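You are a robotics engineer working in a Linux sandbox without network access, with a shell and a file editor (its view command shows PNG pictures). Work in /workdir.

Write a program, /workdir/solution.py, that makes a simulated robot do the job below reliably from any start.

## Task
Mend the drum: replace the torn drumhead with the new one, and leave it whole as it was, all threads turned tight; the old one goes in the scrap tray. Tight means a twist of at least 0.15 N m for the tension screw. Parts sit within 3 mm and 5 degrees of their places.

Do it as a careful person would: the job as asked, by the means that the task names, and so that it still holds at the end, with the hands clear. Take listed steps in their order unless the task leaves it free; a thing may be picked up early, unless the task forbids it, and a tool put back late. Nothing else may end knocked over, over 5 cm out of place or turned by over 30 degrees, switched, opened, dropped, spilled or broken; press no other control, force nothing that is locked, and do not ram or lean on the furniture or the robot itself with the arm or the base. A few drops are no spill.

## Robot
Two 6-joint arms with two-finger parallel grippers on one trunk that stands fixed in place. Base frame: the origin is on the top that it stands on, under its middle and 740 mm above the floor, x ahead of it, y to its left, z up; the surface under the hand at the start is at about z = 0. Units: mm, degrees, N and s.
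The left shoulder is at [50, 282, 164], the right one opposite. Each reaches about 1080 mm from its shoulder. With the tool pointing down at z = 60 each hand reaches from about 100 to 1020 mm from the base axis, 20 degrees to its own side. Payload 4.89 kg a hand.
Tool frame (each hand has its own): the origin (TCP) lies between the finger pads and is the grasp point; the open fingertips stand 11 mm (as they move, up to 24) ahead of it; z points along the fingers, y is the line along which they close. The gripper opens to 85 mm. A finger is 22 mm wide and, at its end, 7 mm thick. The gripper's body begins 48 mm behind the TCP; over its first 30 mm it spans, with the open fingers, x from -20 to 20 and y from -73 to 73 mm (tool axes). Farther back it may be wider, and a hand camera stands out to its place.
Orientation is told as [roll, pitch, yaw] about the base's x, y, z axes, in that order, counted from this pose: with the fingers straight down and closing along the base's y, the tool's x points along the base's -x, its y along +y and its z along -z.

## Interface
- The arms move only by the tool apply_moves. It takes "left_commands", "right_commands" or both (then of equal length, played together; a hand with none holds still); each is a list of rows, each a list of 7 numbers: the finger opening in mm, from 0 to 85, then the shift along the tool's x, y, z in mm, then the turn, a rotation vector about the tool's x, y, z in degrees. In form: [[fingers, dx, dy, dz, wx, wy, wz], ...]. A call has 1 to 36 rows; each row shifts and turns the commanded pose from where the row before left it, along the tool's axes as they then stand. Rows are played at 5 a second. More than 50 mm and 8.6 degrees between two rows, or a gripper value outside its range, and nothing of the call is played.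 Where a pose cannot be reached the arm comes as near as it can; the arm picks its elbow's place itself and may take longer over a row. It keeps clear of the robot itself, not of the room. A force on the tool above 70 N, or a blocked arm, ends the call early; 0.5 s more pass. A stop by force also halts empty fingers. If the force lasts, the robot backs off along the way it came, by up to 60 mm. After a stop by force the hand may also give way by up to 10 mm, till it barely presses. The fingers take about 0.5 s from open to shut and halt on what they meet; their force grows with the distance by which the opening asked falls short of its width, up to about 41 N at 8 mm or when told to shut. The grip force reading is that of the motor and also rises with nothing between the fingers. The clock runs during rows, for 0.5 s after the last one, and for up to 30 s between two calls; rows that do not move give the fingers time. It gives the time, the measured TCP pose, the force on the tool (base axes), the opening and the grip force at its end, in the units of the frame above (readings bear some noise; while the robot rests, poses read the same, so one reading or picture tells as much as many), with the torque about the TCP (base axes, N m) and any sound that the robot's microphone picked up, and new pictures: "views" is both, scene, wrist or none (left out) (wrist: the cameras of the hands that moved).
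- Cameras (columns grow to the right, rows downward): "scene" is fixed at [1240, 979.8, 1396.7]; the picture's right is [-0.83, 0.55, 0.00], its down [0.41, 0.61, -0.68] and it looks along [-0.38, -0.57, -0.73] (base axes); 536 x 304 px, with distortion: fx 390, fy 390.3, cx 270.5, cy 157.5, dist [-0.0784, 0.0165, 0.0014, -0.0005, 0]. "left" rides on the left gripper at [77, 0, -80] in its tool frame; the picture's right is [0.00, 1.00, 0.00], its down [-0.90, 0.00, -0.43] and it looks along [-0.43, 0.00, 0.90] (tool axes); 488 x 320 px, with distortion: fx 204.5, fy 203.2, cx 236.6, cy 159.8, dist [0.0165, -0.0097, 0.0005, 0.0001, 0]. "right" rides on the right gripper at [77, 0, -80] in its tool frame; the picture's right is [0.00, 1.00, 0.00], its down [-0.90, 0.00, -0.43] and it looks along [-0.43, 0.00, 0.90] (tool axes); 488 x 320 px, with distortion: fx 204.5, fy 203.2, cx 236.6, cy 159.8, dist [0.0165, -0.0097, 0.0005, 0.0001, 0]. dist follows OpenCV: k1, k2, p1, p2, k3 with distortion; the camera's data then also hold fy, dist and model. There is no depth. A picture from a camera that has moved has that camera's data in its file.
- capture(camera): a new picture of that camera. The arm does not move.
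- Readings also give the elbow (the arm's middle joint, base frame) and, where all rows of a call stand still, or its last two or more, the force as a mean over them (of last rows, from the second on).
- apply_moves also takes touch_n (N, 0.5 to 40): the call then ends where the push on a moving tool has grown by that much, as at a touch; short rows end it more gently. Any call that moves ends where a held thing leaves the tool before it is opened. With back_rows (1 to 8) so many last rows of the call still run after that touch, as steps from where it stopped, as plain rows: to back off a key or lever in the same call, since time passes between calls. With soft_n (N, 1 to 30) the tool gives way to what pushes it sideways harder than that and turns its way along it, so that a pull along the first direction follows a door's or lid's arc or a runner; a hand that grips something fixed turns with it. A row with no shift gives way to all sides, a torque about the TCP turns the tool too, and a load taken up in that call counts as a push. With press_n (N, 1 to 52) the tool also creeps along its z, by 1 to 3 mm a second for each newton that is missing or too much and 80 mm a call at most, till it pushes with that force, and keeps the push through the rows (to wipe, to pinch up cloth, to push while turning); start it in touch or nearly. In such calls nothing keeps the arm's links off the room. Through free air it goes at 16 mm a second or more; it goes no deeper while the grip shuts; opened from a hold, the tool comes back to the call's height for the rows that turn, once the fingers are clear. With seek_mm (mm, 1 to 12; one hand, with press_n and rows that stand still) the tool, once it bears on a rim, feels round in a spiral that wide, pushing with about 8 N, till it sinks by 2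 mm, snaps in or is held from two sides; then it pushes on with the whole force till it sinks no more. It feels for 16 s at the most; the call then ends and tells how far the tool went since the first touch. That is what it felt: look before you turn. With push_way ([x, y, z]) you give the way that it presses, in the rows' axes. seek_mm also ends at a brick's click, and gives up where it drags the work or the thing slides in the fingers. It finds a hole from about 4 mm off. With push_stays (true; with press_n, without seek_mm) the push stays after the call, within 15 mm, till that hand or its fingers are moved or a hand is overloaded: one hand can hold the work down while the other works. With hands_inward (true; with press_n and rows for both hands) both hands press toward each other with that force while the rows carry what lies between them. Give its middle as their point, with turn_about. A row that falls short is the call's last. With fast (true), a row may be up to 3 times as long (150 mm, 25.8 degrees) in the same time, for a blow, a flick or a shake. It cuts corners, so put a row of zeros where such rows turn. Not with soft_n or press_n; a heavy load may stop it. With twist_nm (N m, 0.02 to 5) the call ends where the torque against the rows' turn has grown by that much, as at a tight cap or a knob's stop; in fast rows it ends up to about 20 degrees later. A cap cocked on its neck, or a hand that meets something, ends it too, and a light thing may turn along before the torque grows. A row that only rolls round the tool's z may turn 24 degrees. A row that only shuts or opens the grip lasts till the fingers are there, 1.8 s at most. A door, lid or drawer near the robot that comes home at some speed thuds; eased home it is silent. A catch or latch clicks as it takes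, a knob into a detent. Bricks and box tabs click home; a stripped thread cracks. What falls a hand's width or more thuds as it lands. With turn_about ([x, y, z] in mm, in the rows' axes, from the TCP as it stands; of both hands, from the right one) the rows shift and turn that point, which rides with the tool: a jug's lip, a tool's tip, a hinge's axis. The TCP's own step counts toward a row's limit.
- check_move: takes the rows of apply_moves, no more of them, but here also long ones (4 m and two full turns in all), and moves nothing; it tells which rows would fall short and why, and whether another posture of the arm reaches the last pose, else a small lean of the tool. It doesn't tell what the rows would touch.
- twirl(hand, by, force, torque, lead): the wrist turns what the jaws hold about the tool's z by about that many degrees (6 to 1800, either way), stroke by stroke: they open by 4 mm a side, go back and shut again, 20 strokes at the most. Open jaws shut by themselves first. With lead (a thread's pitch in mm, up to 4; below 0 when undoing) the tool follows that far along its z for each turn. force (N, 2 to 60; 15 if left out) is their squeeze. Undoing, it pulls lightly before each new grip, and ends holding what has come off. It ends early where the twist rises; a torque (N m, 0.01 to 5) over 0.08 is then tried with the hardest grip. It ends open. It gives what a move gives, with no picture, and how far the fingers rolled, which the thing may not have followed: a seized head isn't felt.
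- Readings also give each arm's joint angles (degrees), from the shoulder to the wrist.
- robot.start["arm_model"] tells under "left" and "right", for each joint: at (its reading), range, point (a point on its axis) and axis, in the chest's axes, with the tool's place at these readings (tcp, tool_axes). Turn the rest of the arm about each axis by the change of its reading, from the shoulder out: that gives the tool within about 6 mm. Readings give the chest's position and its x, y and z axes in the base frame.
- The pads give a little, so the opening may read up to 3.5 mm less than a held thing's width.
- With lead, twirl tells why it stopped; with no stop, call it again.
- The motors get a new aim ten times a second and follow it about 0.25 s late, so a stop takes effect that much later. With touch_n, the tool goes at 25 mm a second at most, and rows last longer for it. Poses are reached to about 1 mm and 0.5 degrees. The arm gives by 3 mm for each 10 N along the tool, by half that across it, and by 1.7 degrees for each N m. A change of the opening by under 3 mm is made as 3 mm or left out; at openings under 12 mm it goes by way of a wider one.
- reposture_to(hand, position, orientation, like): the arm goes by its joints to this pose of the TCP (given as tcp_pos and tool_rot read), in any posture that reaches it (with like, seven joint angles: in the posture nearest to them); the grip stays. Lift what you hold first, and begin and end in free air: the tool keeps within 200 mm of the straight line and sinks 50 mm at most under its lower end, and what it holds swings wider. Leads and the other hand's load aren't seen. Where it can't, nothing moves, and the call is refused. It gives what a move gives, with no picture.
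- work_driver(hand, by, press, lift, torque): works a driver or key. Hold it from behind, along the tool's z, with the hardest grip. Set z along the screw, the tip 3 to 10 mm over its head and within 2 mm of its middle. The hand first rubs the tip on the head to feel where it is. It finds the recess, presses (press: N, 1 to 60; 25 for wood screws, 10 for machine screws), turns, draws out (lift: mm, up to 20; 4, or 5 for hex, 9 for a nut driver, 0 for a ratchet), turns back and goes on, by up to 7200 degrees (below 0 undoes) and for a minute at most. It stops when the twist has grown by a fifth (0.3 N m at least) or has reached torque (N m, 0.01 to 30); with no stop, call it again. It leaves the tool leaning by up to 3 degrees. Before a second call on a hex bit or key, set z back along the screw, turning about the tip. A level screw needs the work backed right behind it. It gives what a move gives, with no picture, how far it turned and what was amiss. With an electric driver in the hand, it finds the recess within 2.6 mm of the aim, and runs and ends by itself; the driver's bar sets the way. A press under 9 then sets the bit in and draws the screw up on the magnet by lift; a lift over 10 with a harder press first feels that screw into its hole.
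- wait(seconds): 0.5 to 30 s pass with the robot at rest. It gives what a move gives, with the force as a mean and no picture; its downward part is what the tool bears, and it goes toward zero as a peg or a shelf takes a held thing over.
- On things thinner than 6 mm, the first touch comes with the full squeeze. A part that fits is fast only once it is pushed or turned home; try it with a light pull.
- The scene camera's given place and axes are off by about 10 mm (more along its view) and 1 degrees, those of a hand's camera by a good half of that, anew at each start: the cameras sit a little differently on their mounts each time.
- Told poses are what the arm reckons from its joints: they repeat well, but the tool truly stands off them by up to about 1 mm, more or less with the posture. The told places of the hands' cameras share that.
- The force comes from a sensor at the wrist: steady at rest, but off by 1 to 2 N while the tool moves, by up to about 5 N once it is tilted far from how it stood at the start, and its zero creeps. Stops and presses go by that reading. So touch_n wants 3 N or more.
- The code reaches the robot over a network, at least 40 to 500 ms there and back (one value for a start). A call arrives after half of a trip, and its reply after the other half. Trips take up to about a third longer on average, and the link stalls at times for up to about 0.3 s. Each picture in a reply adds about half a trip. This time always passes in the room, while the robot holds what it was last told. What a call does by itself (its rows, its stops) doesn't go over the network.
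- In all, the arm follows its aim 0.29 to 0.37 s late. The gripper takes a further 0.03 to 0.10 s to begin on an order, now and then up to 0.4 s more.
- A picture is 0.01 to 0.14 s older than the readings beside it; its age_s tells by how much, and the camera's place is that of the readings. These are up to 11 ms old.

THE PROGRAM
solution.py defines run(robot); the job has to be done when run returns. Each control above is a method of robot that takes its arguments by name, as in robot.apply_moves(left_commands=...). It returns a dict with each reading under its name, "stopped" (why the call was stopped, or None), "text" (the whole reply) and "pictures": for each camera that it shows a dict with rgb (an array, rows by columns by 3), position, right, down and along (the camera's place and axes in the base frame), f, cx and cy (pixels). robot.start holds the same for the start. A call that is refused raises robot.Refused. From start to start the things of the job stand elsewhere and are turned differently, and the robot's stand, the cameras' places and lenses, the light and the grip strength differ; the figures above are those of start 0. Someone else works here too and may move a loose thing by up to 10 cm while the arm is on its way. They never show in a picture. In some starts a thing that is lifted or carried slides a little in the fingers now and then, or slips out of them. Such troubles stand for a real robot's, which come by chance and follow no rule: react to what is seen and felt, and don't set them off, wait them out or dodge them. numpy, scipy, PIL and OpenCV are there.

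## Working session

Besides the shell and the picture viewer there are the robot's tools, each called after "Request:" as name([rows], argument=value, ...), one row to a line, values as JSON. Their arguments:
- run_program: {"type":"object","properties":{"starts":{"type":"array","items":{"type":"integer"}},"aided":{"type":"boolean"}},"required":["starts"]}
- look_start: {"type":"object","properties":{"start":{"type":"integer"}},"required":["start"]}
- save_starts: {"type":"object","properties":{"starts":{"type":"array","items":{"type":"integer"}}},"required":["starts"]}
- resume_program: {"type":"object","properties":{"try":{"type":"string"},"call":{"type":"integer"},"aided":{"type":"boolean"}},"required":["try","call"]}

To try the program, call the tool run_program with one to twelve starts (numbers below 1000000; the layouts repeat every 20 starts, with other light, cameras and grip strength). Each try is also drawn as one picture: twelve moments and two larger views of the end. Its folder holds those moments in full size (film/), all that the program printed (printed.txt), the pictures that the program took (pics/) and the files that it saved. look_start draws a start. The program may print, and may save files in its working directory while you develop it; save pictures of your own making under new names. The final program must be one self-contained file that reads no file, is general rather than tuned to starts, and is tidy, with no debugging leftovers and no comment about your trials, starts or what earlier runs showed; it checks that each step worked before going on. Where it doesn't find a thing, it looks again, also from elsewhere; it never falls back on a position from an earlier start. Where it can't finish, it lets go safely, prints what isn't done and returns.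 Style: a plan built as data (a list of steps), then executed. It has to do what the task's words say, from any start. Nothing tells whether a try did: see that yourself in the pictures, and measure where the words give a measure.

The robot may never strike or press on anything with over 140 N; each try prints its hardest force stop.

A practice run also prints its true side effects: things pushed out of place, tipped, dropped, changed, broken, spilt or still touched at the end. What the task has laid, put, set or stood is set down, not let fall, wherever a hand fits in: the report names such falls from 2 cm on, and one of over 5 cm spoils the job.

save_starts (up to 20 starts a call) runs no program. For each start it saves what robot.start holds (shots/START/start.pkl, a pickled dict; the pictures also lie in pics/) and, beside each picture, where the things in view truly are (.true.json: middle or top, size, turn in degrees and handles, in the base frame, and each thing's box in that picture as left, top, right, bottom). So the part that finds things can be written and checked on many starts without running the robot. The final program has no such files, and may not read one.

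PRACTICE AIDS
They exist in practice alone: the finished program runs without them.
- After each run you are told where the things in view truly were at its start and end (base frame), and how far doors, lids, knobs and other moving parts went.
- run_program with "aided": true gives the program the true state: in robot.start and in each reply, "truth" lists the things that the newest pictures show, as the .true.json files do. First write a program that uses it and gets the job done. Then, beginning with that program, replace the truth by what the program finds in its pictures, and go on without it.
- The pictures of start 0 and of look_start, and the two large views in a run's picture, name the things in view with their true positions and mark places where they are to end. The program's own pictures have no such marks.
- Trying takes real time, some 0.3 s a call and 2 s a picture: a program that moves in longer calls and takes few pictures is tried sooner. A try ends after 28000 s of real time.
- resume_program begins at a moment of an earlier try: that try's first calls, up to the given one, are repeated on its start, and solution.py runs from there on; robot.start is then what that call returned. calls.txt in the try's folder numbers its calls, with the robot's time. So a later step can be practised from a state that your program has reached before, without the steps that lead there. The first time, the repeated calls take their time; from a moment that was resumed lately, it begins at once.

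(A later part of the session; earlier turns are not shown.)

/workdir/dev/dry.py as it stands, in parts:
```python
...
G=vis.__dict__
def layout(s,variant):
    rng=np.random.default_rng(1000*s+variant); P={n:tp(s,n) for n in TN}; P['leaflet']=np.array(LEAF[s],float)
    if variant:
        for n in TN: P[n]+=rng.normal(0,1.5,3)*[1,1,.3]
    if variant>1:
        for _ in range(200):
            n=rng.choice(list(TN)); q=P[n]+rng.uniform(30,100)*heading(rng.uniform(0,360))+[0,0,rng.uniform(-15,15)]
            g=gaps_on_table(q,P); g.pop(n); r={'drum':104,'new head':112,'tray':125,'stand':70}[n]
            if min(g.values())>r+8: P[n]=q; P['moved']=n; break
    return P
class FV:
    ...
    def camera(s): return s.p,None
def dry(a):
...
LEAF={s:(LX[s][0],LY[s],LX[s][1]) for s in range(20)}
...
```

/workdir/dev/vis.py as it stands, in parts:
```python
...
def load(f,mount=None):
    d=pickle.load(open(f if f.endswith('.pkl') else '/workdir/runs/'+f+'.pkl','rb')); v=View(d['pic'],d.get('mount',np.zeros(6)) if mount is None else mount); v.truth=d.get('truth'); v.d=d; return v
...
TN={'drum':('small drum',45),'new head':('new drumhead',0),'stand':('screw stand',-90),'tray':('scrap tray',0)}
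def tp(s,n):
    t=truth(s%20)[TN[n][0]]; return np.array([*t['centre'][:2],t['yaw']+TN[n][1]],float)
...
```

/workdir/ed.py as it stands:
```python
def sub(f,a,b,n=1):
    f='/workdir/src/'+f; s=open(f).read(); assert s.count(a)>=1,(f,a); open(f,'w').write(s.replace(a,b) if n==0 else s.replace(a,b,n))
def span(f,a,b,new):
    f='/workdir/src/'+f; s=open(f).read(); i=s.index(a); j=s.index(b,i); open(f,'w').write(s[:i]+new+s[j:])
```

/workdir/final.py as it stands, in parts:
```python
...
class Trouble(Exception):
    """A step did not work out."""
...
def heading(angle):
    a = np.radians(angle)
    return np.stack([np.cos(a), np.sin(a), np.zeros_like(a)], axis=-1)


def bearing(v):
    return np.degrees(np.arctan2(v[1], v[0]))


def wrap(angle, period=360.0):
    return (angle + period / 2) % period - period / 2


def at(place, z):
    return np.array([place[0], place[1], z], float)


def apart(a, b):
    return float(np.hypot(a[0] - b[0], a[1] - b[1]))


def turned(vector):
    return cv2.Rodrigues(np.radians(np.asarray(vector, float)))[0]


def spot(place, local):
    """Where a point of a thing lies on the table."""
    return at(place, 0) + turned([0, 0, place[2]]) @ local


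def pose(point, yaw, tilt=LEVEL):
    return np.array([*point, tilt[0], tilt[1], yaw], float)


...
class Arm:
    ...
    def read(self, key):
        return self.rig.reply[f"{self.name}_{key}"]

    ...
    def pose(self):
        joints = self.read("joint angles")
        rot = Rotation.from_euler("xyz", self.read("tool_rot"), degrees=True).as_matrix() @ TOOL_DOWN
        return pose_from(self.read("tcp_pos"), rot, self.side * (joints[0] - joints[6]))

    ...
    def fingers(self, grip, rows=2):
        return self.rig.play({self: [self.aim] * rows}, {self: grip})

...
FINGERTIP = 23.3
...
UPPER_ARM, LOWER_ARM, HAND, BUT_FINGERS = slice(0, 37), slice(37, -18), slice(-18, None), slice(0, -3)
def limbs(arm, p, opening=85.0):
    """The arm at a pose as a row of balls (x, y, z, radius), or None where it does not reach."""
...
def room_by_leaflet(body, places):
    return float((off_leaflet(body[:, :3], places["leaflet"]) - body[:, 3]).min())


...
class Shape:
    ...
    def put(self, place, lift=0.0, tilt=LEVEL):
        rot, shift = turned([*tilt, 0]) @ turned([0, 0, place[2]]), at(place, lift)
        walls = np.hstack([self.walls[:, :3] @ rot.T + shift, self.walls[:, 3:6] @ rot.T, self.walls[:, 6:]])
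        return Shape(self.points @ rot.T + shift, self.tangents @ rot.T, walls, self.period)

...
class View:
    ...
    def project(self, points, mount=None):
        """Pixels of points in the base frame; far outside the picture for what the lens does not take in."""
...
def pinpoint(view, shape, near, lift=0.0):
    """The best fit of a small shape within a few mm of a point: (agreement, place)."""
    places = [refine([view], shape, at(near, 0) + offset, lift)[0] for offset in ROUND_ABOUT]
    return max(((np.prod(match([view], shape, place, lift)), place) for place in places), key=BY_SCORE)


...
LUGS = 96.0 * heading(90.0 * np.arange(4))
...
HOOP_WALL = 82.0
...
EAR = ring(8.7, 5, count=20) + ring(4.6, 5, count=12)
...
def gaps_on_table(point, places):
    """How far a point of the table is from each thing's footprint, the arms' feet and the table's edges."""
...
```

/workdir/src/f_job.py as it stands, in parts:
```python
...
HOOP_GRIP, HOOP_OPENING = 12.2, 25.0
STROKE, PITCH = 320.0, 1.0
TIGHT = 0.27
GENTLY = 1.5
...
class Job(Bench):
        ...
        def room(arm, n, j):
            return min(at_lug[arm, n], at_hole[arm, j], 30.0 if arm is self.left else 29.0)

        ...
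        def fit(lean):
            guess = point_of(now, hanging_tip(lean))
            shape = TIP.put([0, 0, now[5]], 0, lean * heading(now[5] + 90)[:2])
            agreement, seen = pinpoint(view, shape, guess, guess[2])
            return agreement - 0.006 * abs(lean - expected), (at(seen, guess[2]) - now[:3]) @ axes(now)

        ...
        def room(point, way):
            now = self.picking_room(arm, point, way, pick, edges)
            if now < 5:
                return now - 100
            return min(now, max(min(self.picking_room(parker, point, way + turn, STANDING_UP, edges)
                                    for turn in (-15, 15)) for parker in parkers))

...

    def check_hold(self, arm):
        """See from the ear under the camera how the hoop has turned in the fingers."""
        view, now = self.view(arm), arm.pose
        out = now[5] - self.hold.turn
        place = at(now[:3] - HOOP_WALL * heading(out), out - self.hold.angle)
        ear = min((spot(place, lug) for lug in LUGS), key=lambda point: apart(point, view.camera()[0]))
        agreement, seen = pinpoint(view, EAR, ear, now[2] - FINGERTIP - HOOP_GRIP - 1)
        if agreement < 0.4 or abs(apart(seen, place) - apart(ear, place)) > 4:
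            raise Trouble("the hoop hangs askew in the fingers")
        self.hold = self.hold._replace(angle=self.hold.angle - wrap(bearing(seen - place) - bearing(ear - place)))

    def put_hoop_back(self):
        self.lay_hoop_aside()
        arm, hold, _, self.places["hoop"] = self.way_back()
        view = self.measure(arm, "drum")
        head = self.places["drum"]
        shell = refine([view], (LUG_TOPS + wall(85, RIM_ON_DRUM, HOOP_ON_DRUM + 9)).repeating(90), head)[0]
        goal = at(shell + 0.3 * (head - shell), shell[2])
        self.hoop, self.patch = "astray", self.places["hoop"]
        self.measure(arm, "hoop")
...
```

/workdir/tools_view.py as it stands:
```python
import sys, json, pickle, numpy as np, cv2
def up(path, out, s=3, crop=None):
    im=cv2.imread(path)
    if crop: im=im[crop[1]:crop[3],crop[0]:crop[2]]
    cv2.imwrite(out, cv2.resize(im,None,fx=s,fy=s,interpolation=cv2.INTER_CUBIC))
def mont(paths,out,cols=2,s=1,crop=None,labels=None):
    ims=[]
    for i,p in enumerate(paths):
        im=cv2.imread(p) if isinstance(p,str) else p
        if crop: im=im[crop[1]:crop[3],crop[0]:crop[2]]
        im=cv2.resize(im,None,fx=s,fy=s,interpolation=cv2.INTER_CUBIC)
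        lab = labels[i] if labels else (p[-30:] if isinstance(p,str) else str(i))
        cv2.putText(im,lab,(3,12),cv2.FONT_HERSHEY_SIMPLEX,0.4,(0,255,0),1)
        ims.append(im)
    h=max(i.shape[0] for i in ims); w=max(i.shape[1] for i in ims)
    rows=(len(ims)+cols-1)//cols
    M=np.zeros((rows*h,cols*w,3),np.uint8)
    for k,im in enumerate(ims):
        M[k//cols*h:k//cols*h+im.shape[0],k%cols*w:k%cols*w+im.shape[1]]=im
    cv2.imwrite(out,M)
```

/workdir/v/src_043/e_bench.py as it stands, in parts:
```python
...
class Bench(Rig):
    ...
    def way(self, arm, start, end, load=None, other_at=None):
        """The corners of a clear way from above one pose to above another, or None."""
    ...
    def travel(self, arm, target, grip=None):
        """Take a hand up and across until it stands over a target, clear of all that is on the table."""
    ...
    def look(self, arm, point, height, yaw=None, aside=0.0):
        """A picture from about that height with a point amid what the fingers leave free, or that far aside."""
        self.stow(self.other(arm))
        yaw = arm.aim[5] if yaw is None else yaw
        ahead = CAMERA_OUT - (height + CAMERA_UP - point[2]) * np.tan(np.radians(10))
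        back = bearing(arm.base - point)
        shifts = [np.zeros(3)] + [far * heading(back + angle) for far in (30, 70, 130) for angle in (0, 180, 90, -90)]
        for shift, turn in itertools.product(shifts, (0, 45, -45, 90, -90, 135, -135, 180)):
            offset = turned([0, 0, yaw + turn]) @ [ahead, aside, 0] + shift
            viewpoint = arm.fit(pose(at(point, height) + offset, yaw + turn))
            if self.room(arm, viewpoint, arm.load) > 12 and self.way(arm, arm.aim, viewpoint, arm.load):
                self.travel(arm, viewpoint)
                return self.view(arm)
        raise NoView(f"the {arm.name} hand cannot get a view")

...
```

```bash
cd /workdir/dev && cat > /tmp/t.py <<'E'
exec(open('/workdir/dev/vis.py').read())
import dry
for s in range(20):
    P=dry.layout(s,0); L=P['leaflet']
    print(s,'leaf',L.round().astype(int).tolist(),*[f"{n} {(P[n]-[0,L[1],0]).round().astype(int).tolist()}" for n in('drum','new head','stand','tray')], 'gaps',round(apart(P['drum'],P['new head'])),round(apart(P['drum'],P['stand'])),round(apart(P['tray'],P['stand'])))
E
PYTHONPATH=$PYTHONPATH:. python /tmp/t.py
```

```text
0 leaf [200, -75, 0] drum [576, -1, 136] new head [446, -237, 84] stand [466, 139, -9] tray [468, 361, 83] gaps 269 178 222
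1 leaf [201, -77, 1] drum [614, -148, 144] new head [410, -243, 90] stand [548, 140, 22] tray [464, 350, 107] gaps 225 295 226
2 leaf [200, -75, 0] drum [589, -49, 134] new head [412, -243, 88] stand [466, 153, 24] tray [475, 344, 90] gaps 263 237 191
3 leaf [203, -60, 0] drum [468, 23, 131] new head [429, -281, 72] stand [532, 172, -4] tray [448, 329, 87] gaps 306 162 178
4 leaf [198, -86, 2] drum [604, -11, 121] new head [428, -237, 100] stand [611, 187, -11] tray [450, 378, 96] gaps 286 198 250
5 leaf [199, 8, 1] drum [557, -19, 134] new head [444, -235, 96] stand [514, 147, -2] tray [467, 342, 85] gaps 244 171 201
6 leaf [200, -60, -1] drum [504, -29, 103] new head [433, -283, 79] stand [507, 146, 12] tray [470, 309, 90] gaps 264 175 167
7 leaf [198, -111, -1] drum [619, -28, 131] new head [427, -260, 100] stand [465, 125, 17] tray [457, 341, 96] gaps 301 217 216
8 leaf [205, -152, 0] drum [585, 5, 178] new head [409, -238, 88] stand [560, 165, 1] tray [457, 366, 107] gaps 300 162 226
9 leaf [197, -29, -1] drum [574, 58, 121] new head [445, -185, 68] stand [476, 217, 2] tray [450, 400, 107] gaps 275 187 185
10 leaf [200, -25, 0] drum [581, -19, 146] new head [403, -260, 90] stand [570, 191, -5] tray [463, 373, 99] gaps 300 210 211
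11 leaf [199, -60, -1] drum [540, 5, 154] new head [433, -252, 79] stand [488, 167, 3] tray [451, 336, 103] gaps 278 170 173
12 leaf [197, -98, -1] drum [470, 0, 143] new head [445, -227, 100] stand [454, 191, 2] tray [451, 398, 115] gaps 228 192 207
13 leaf [200, -75, 0] drum [592, -44, 142] new head [416, -254, 94] stand [524, 149, 11] tray [454, 373, 97] gaps 274 205 235
14 leaf [197, -88, 2] drum [537, 2, 99] new head [410, -250, 88] stand [453, 186, 11] tray [461, 354, 92] gaps 282 202 168
15 leaf [200, -75, 0] drum [498, -35, 126] new head [442, -236, 92] stand [518, 137, 0] tray [457, 370, 84] gaps 209 173 241
16 leaf [199, -82, 0] drum [514, 19, 144] new head [446, -261, 113] stand [513, 171, -1] tray [458, 336, 100] gaps 288 152 174
17 leaf [207, -88, 0] drum [506, 16, 115] new head [435, -252, 104] stand [505, 211, -13] tray [459, 393, 98] gaps 277 195 188
18 leaf [197, -43, -1] drum [619, -179, 159] new head [407, -294, 88] stand [513, 100, 19] tray [474, 300, 89] gaps 241 298 204
19 leaf [199, -65, 0] drum [608, -37, 144] new head [422, -252, 77] stand [528, 134, -1] tray [454, 323, 95] gaps 284 189 203
```

```bash
cd /workdir && cat > /tmp/e.py <<'E'
from ed import *
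sub('f_job.py','TIGHT = 0.27','TIGHT = 0.25')
span('f_job.py','    def check_hold(self, arm):','    def put_hoop_back(self):','''    def check_hold(self, arm):
        """See from the ear under the camera how the hoop has turned in the fingers."""
        for aside in (0, 15, 15):
            if aside:
                arm.shift(aside * heading(bearing(self.places["drum"] - arm.aim[:3])))
            view, now = self.view(arm), arm.pose
            out = now[5] - self.hold.turn
            place = at(now[:3] - HOOP_WALL * heading(out), out - self.hold.angle)
            ear = min((spot(place, lug) for lug in LUGS), key=lambda point: apart(point, view.camera()[0]))
            agreement, seen = pinpoint(view, EAR, ear, now[2] - FINGERTIP - HOOP_GRIP - 1)
            if agreement > 0.5 and abs(apart(seen, place) - apart(ear, place)) < 4:
                turn = wrap(bearing(seen - place) - bearing(ear - place))
                self.hold = self.hold._replace(angle=self.hold.angle - turn)
                return
        raise Trouble("the hoop hangs askew in the fingers")

''')
span('e_bench.py','        for shift, turn in itertools.product(shifts, (0, 45','        raise NoView','''        choices = [(shift, 28) for shift in shifts[:9]] + [(shift, 12) for shift in shifts]
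        for (shift, margin), turn in itertools.product(choices, (0, 45, -45, 90, -90, 135, -135, 180)):
            offset = turned([0, 0, yaw + turn]) @ [ahead, aside, 0] + shift
            viewpoint = arm.fit(pose(at(point, height) + offset, yaw + turn))
            clear = self.room(arm, viewpoint, arm.load) > 12
            clear = clear and room_by_leaflet(limbs(arm, viewpoint)[UPPER_ARM], self.places) > margin
            if clear and self.way(arm, arm.aim, viewpoint, arm.load):
                self.travel(arm, viewpoint)
                return self.view(arm)
''')
E
python /tmp/e.py; grep -h -A1 "pin 32" runs/04[34]*/log.txt >/dev/null; for f in runs/04[34]*/log.txt; do sed -n '/STEP put the hoop back/,/STEP put in screw 1/p' $f | grep 'pin 32' | awk '{printf "%s ",$3}'; done; echo; cat >> /tmp/e2.py <<'E'
E
python - <<'E'
s=open('/workdir/dev/dry.py').read()
s=s.replace("""def layout(s,variant):
""","""def mixed(s,variant):
    rng=np.random.default_rng(1000*s+variant)
    while True:
        L=np.array(LEAF[rng.integers(20)],float); P={'leaflet':L}
        for n in TN:
            k=int(rng.integers(20)); P[n]=tp(k,n)+[0,L[1]-LEAF[k][1],0]+rng.normal(0,1,3)*[8,12,6]
        P['drum'][0]=min(P['drum'][0],620); P['drum'][2]=rng.uniform(0,90)
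        ends=[spot(P['stand'],[x,y,0]) for x in(-95,-50,0,50,95) for y in(-25,25)]
        g=[gaps_on_table(e,P) for e in ends]
        if apart(P['drum'],P['new head'])>207 and min(x['drum'] for x in g)>20 and min(x['tray'] for x in g)>15 and P['new head'][0]>400: return P
def layout(s,variant):
    if variant>=100: return mixed(s,variant)
""")
open('/workdir/dev/dry.py','w').write(s)
E
cd dev; nohup python dry.py '[100,101,102,103]' > /tmp/dry100.txt 2>&1 &
```

```text
0.79 0.83 0.86 0.8 0.59 0.76 0.9 0.89 0.41 0.81 0.87 0.76 0.84 0.8 0.44 0.35 0.42 0.41 0.75 0.86 0.49 0.84 0.42 0.78 0.45 0.75 0.46 
```

```bash
cd /workdir && cat > /tmp/t.py <<'E'
exec(open('/workdir/dev/vis.py').read())
ims=[]
for f in sorted(glob.glob('runs/04[34]*/log.txt')):
    txt=open(f).read().split('STEP put the hoop back')[1].split('STEP put in screw 1')[0]
    for name,ag,x,y in re.findall(r'view (v\d+[lr]) .*\n   pin 32 ([\d.]+) \[([-\d.]+), ([-\d.]+)\]',txt):
        if float(ag)>0.6 and len(ims)%4: continue
        v=load('/workdir/'+f[:-7]+name+'.pkl'); z=v.d['pose'][2]-FINGERTIP-HOOP_GRIP-1
        sh=EAR.put([float(x),float(y),0],z); c=v.project(np.array([float(x),float(y),z+5])).round().astype(int)
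        im=cv2.resize(v.picture['rgb'][...,::-1],None,fx=4,fy=4,interpolation=cv2.INTER_CUBIC); im=np.clip(im*1.5,0,255).astype(np.uint8)
        for u in v.project(sh.points): cv2.circle(im,tuple(np.round((u+.5)*4-.5).astype(int)),1,(0,255,0),-1)
        im=np.pad(im,((200,200),(200,200),(0,0)))[c[1]*4+70:c[1]*4+330,c[0]*4+70:c[0]*4+330].copy()
        cv2.putText(im,f[9:17]+' '+ag,(3,15),0,0.5,(0,255,255),1); ims.append(im)
ims=(ims+[ims[0]*0]*15)[:15]
cv2.imwrite('/tmp/o.png',np.vstack([np.hstack(ims[i:i+5]) for i in(0,5,10)]))
E
PYTHONPATH=$PYTHONPATH:dev python /tmp/t.py
```

```text
(no output)
```

View /tmp/o.png

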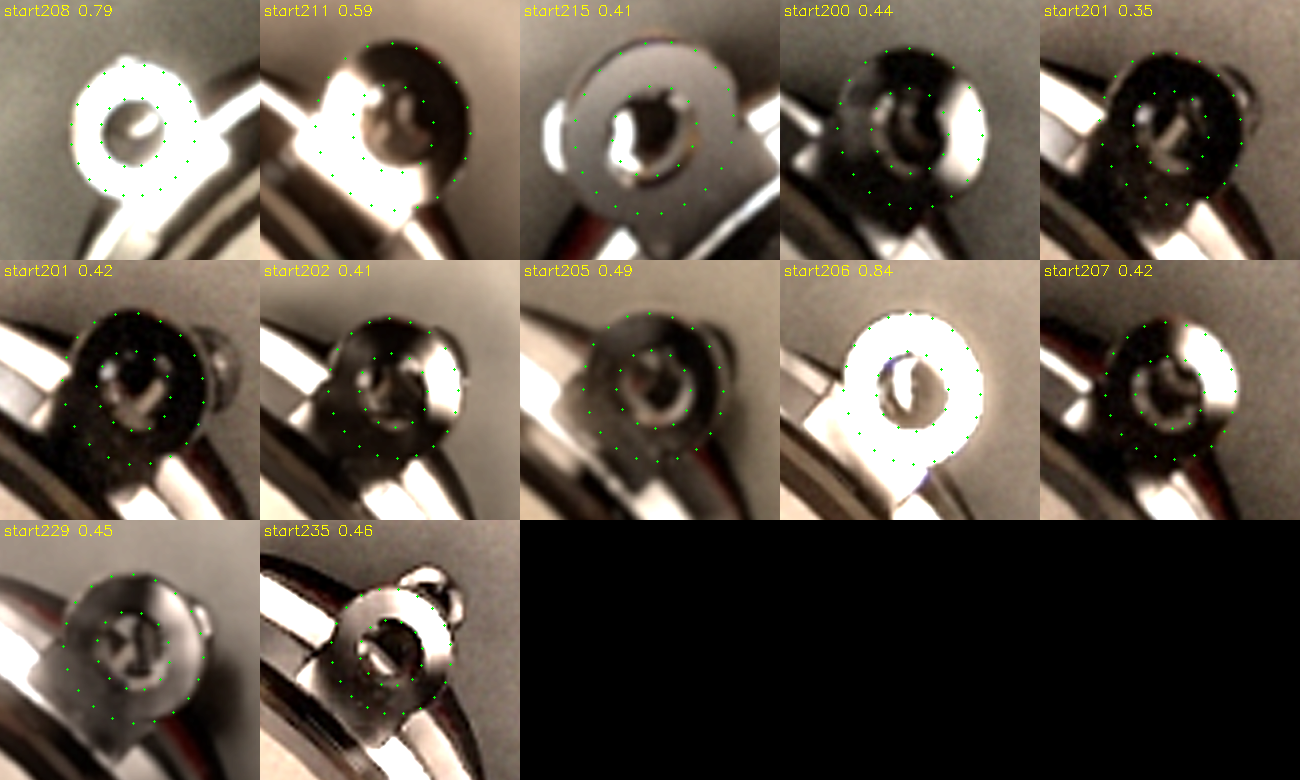

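```bash
cd /workdir && cat /tmp/dry100.txt | tail -100 && pgrep -af dry.py; wc -l src/*.py; cat mk.sh
```

```text
   235 src/a_core.py
   139 src/b_plan.py
   311 src/c_vision.py
   145 src/d_shapes.py
    88 src/dev.py
   149 src/e_bench.py
  1009 src/f_job.py
  2076 total
#!/bin/sh
cd /workdir; cat src/[a-z]_*.py > final.py; cat final.py "$@" > solution.py; python -c "import solution"
```

```bash
cd /workdir && cat src/a_core.py src/b_plan.py
```

```text
"""Mend the drum: swap the torn head for the new one and turn the tension screws tight.

Units are mm, degrees, N and N m, in the robot's base frame. A tool pose is the six numbers
(x, y, z, tilt about x, tilt about y, yaw); a thing's place is (x, y, yaw).
"""
import collections
import contextlib
import itertools
import operator

import cv2
import numpy as np
from scipy import ndimage, optimize
from scipy.spatial.transform import Rotation

UP = np.array([0.0, 0.0, 1.0])
TOOL_DOWN = np.diag([-1.0, 1.0, -1.0])
LEVEL = (0.0, 0.0)
BY_SCORE, BY_ROOM = operator.itemgetter(0), operator.itemgetter(2)


class Trouble(Exception):
    """A step did not work out."""


class NoView(Trouble):
    """A hand cannot get to where it would see a point."""


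# ---------------------------------------------------------------- geometry

def heading(angle):
    a = np.radians(angle)
    return np.stack([np.cos(a), np.sin(a), np.zeros_like(a)], axis=-1)


def bearing(v):
    return np.degrees(np.arctan2(v[1], v[0]))


def wrap(angle, period=360.0):
    return (angle + period / 2) % period - period / 2


def at(place, z):
    return np.array([place[0], place[1], z], float)


def apart(a, b):
    return float(np.hypot(a[0] - b[0], a[1] - b[1]))


def turned(vector):
    return cv2.Rodrigues(np.radians(np.asarray(vector, float)))[0]


def spot(place, local):
    """Where a point of a thing lies on the table."""
    return at(place, 0) + turned([0, 0, place[2]]) @ local


def pose(point, yaw, tilt=LEVEL):
    return np.array([*point, tilt[0], tilt[1], yaw], float)


def axes(p):
    return turned([p[3], p[4], 0]) @ turned([0, 0, p[5]]) @ TOOL_DOWN


def pose_from(point, rot, near_yaw):
    swing = np.cross(-UP, rot[:, 2])
    sine = np.linalg.norm(swing)
    swing *= np.degrees(np.arctan2(sine, -rot[2, 2])) / max(sine, 1e-9)
    yaw = bearing((turned(-swing) @ rot @ TOOL_DOWN)[:, 0])
    return pose(point, near_yaw + wrap(yaw - near_yaw), swing)


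def point_of(p, local):
    """Where a point given in the tool's axes is in the room."""
    return p[:3] + axes(p) @ local


def holding_pose(local, point, yaw, slant=0.0):
    """The pose, slanted about the fingers' closing line, that brings a point in the tool's axes to a point."""
    rot = axes(pose(point, yaw)) @ turned([0, slant, 0])
    return pose_from(point - rot @ local, rot, yaw)


def raised(p, z):
    return np.array([p[0], p[1], z, *p[3:]], float)


ROUND_ABOUT = [np.zeros(3)] + [r * heading(360 * i / n) for r, n in ((2.2, 6), (4.5, 10)) for i in range(n)]


def between(a, b, step, turn=8.2):
    """Poses that lead from a to b in steps no longer than asked."""
    n = int(np.ceil(max(np.linalg.norm(b[:3] - a[:3]) / step, np.linalg.norm(b[3:] - a[3:]) / turn, 1)))
    return [a + (b - a) * (i + 1) / n for i in range(n)]


# ---------------------------------------------------------------- the robot

class Arm:
    """One arm: its readings and the pose it was last told to take."""

    def __init__(self, rig, name, side):
        self.rig, self.name, self.side = rig, name, side
        self.base = np.array([60.0, -420.0 * side, 164.0])
        self.home = pose([340, 20 - 308 * side, 400], 0)
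        self.aim = self.pose
        self.grip = min(85.0, self.opening)
        self.load = None
        self.least_opening = 0.0

    def read(self, key):
        return self.rig.reply[f"{self.name}_{key}"]

    @property
    def pose(self):
        joints = self.read("joint angles")
        rot = Rotation.from_euler("xyz", self.read("tool_rot"), degrees=True).as_matrix() @ TOOL_DOWN
        return pose_from(self.read("tcp_pos"), rot, self.side * (joints[0] - joints[6]))

    @property
    def opening(self):
        return self.read("opening")

    @property
    def force(self):
        return np.array(self.rig.reply.get(f"{self.name}_mean force", self.read("contact_force")), float)

    @property
    def twist(self):
        return self.read("torque")[2]

    def mid_yaw(self, point):
        """The yaw at which the last joint stands in the middle of its range."""
        reach = max(apart(point, self.base), 135.0)
        return bearing(np.asarray(point)[:3] - self.base) - self.side * np.degrees(np.arcsin(134 / reach))

    def fit(self, p, period=360.0):
        """The same pose, with the yaw that suits the last joint best."""
        mid = self.mid_yaw(p[:3] - 242 * axes(p)[:, 2])
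        return np.array([*p[:5], mid + wrap(p[5] - mid, period)])

    def rows(self, poses, grip):
        rows, last = [], self.aim
        for p in poses:
            frame = axes(last)
            turn = Rotation.from_matrix(frame.T @ axes(p)).as_rotvec(degrees=True)
            rows.append([float(v) for v in (grip, *(frame.T @ (p[:3] - last[:3])), *np.round(turn, 6))])
            last = p
        return rows

    def go(self, *targets, grip=None, step=45.0, **options):
        poses = []
        for target in targets:
            poses += between(poses[-1] if poses else self.aim, np.asarray(target, float), step)
        return self.rig.play({self: poses}, {self: grip}, **options)

    def shift(self, vector, **options):
        return self.go(self.aim + [*vector, 0, 0, 0], **options)

    def roll(self, yaw, **options):
        target = np.array([*self.aim[:5], yaw])
        return self.rig.play({self: between(self.aim, target, 45.0, 23.5)}, **options)

    def fingers(self, grip, rows=2):
        return self.rig.play({self: [self.aim] * rows}, {self: grip})

    def grasp(self, what, narrowest, widest):
        """Shut the fingers on a thing of known width. From then on every move checks that it is still there."""
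        self.fingers(0)
        if not narrowest < self.opening < widest:
            raise Trouble(f"the {what} is not between the fingers")
        self.least_opening = narrowest

    @property
    def holds(self):
        return self.least_opening > 0

    def rest(self):
        """Stand still for a moment and give the mean force."""
        self.rig.play({self: [self.aim] * 3})
        return self.force

    def trust_readings(self, share=0.5):
        self.aim = self.aim + share * (self.pose - self.aim)

    def settle(self, target, within=0.6):
        """Take out what is left between the measured pose and a target."""
        for _ in range(3):
            miss = target - self.pose
            if np.abs(miss[:3]).max() < within and np.abs(miss[3:]).max() < 0.6 * within:
                break
            self.go(self.aim + 0.8 * miss)
        self.aim = np.array(target, float)


class Rig:
    """Both arms, and the calls that move them."""

    def __init__(self, robot):
        self.robot, self.reply = robot, robot.start
        self.left, self.right = Arm(self, "left", -1), Arm(self, "right", 1)
        self.arms = (self.left, self.right)

    def other(self, arm):
        return self.left if arm is self.right else self.right

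    def together(self, targets, step=45.0, **options):
        count = max(len(between(arm.aim, p, step)) for arm, p in targets.items())
        return self.play({arm: np.linspace(arm.aim, p, count + 1)[1:] for arm, p in targets.items()}, **options)

    def play(self, paths, grips=None, **options):
        """Take each arm through its poses, one a row. False if the move was cut short."""
        length = max(len(poses) for poses in paths.values())
        paths = {arm: list(poses) + [poses[-1]] * (length - len(poses)) for arm, poses in paths.items()}
        for arm, grip in (grips or {}).items():
            if grip is not None:
                arm.grip, arm.least_opening, arm.load = grip, 0.0, None
        for start in range(0, length, 36):
            part = {arm: poses[start:start + 36] for arm, poses in paths.items()}
            rows = {f"{arm.name}_commands": arm.rows(poses, arm.grip) for arm, poses in part.items()}
            self.reply = self.robot.apply_moves(**rows, **options)
            cut = self.reply["stopped"] or any(word in self.reply["text"] for word in ("out of reach", "measured one"))
            for arm, poses in part.items():
                arm.aim = arm.pose if cut else poses[-1]
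                if arm.holds and arm.opening < arm.least_opening:
                    arm.least_opening, arm.load = 0.0, None
                    raise Trouble(f"what the {arm.name} hand held has left its fingers")
            if cut:
                return False
        return True


# ---------------------------------------------------------------- keeping the arms clear

LEAFLET_PLATES = (((96, 0, 0), (-54, 0, 265), 210), ((-88, 0, 0), (-25, 0, 212), 128), ((96, 0, 0), (-96, 0, 0), 210))
HEAD_RADIUS = 85.0
PAD_HALF = 11.0
FINGERTIP = 23.3
CLASP_OPENING = 22.0
CARRY_HEIGHT, APPROACH_HEIGHT = 135.0, 178.0
UPPER_ARM, LOWER_ARM, HAND, BUT_FINGERS = slice(0, 37), slice(37, -18), slice(-18, None), slice(0, -3)


def limbs(arm, p, opening=85.0):
    """The arm at a pose as a row of balls (x, y, z, radius), or None where it does not reach."""
    rot = axes(p)
    tcp, along = p[:3], rot[:, 2]
    wrist = tcp - 242 * along
    if apart(wrist, arm.base) < 200 or abs(p[5] - arm.mid_yaw(wrist)) > 168:
        return None
    ahead = heading(arm.mid_yaw(wrist))
    inward = arm.side * np.cross(UP, ahead)
    link = arm.side * np.cross(along, inward)
    link /= np.linalg.norm(link)
    span = wrist - 100 * link - 134 * inward - arm.base
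    reach = np.linalg.norm(span)
    if not 150 < reach < 805:
        return None
    rise = np.arctan2(span[2], span @ ahead) + np.arccos((425**2 + reach**2 - 392**2) / (850 * reach))
    upper = np.cos(rise) * ahead + np.sin(rise) * UP
    base, elbow, hand = arm.base, arm.base + 425 * upper, arm.base + span
    parts = [
        (base + 98 * inward, base + 168 * inward, 62, 3),
        (base + 166 * inward, base + 166 * inward + 300 * upper, 40, 13),
        (base + 138 * inward, base + 138 * inward + 400 * upper, 53, 21),
        (elbow + 27 * inward, elbow + 147 * inward, 55, 4),
        (elbow + 7 * inward, hand + 7 * inward, 40, 14),
        (hand - 13 * inward, hand + 127 * inward, 42, 6),
        (wrist - 110 * link, wrist + 10 * link, 42, 6),
        (wrist - 20 * along, tcp - 90 * along, 45, 8),
        (tcp + rot @ [45, 0, -85], tcp + rot @ [77, 0, -85], 25, 3),
        (tcp + rot @ [0, -45, -55], tcp + rot @ [0, 45, -55], 22, 4),
        (tcp + rot @ [0, -opening / 2, 5], tcp + rot @ [0, opening / 2, 5], 14, 3),
    ]
    body = np.vstack([np.linspace([*a, radius], [*b, radius], count) for a, b, radius, count in parts])
    return body if room_between(body[UPPER_ARM], body[HAND]) > 10 else None


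def off_leaflet(points, leaflet):
    """How far points are from the leaflet's board, its prop and its base."""
    local = (points - at(leaflet, 0)) @ turned([0, 0, leaflet[2]])
    gaps = []
    for foot, top, half_width in LEAFLET_PLATES:
        d, slope = local - foot, np.subtract(top, foot)
        nearest = np.clip(d @ slope / (slope @ slope), 0, 1)[:, None] * slope
        nearest[:, 1] = np.clip(d[:, 1], -half_width, half_width)
        gaps.append(np.linalg.norm(d - nearest, axis=1))
    return np.min(gaps, axis=0)


def room_by_leaflet(body, places):
    return float((off_leaflet(body[:, :3], places["leaflet"]) - body[:, 3]).min())


def room_around(body, places):
    """The least gap between an arm and the leaflet, the drum or the top of the lower things."""
    if body is None:
        return -100.0
    sideways = np.linalg.norm(body[:, :2] - places["drum"][:2], axis=1) - 104
    off_drum = np.hypot(np.maximum(sideways, 0), np.maximum(body[:, 2] - 100, 0)) - body[:, 3]
    aloft = body[:, 2] - body[:, 3]
    return min(room_by_leaflet(body, places), off_drum[BUT_FINGERS].min(), aloft[LOWER_ARM].min() - 75)


def room_between(a, b):
    if a is None or b is None:
        return -100.0
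    return float((np.linalg.norm(a[:, None, :3] - b[:, :3], axis=2) - a[:, 3:] - b[:, 3]).min())


def room_for_hand(p, opening, edges):
    """The least gap between a hand and the things that stand on the table, given by points of their top edges."""
    local = (np.concatenate([edges * [1, 1, share] for share in np.linspace(0.2, 1, 9)]) - p[:3]) @ axes(p)
    behind = FINGERTIP - local[:, 2]
    half_x = np.interp(behind, (35, 60, 85), (PAD_HALF, 20, 40))
    half_y = np.interp(behind, (15, 35, 43, 90), (opening / 2 + 7, opening / 2 + 15, opening / 2 + 32, 70))
    fingers = np.max([np.abs(local[:, 0]) - half_x, np.abs(local[:, 1]) - half_y, -behind], axis=0)
    camera = np.linalg.norm(local - [70, 0, -85], axis=1) - 32
    return float(np.minimum(fingers, camera).min(initial=100.0))


def clasp_pose(arm, middle, rim_z, line, slant, gap=0.0):
    """The pose in which the side of a hand's fingers meets a drumhead's rim.

    The left hand stands in the direction `line` from the head's middle and the right one opposite.
    A slant is (roll about that line, lean away from the head, the tool's yaw from that line).
    """
    roll, lean, twist = slant
    out = -arm.side * heading(line)
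    rot = turned(roll * heading(line)) @ turned(lean * np.cross(UP, out)) @ axes(pose([0, 0, 0], line + twist))
    height = rim_z + (1.0 if lean > 0 else 8.0 if lean < 0 else 4.5)
    overlap = (4.0 if lean > 0 else 6.5 if lean < 0 else 3.0) + 18 * abs(np.sin(np.radians(roll)))
    touch = at(middle, height) + (np.sqrt(HEAD_RADIUS**2 - PAD_HALF**2) + gap) * out
    point = touch - rot @ [-np.sign(out @ rot[:, 0]) * PAD_HALF, 0, FINGERTIP - overlap]
    return pose_from(point, rot, line + twist)


def plan_clasp(arms, places, source, target, slants, squarely=None):
    """Choose how two hands carry a drumhead between two points (x, y, height of its rim).

    Gives the line through the hands at the source and at the target, and each hand's slant. With
    `squarely`, the line at the target lies at that angle or at a right angle to it.
    """
    lines = np.arange(0.0, 241.0, 7.5) + (squarely or 0) % 7.5
    shares = np.linspace(0, 1, 4)
    stations = [(at(source, APPROACH_HEIGHT), 8.0), (source, 8.0),
                *((at(source + share * (target - source), CARRY_HEIGHT), 0.0) for share in shares),
                (target, 5.0), (at(target, APPROACH_HEIGHT), 8.0)]
    room = np.full((len(stations), len(lines), len(slants), len(slants)), -100.0)
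    for (i, (point, gap)), (j, angle) in itertools.product(enumerate(stations), enumerate(lines)):
        bodies = [[limbs(arm, clasp_pose(arm, point, point[2], angle, slant, gap), CLASP_OPENING) for slant in slants]
                  for arm in arms]
        left, right = ([room_around(body, places) for body in row] for row in bodies)
        for a, b in np.argwhere(np.minimum.outer(left, right) > -5):
            room[i, j, a, b] = min(left[a], right[b], room_between(bodies[0][a], bodies[1][b]) - 5, 20.0)
    effort = np.abs(np.array(slants)[:, :2]) @ [0.12, 0.1]
    effort = np.add.outer(effort, effort)
    options = []
    for first, last in itertools.product(range(len(lines)), repeat=2):
        if squarely is None or abs(wrap(lines[last] - squarely, 90)) < 1:
            along = np.round(first + np.r_[0, 0, shares, 1, 1] * (last - first)).astype(int)
            least = room[range(len(stations)), along].min(axis=0)
            a, b = np.unravel_index(np.argmax(least - effort), least.shape)
            merit = least[a, b] - effort[a, b] - 0.1 * abs(last - first) - 3 * (lines[first] > 150)
            options.append((merit, least[a, b], lines[first], lines[last], slants[a], slants[b]))
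    _, least, first, last, *chosen = max(options)
    if least < -3:
        raise Trouble("the hands have no room to carry the drumhead")
    return first, last, dict(zip(arms, chosen))
```

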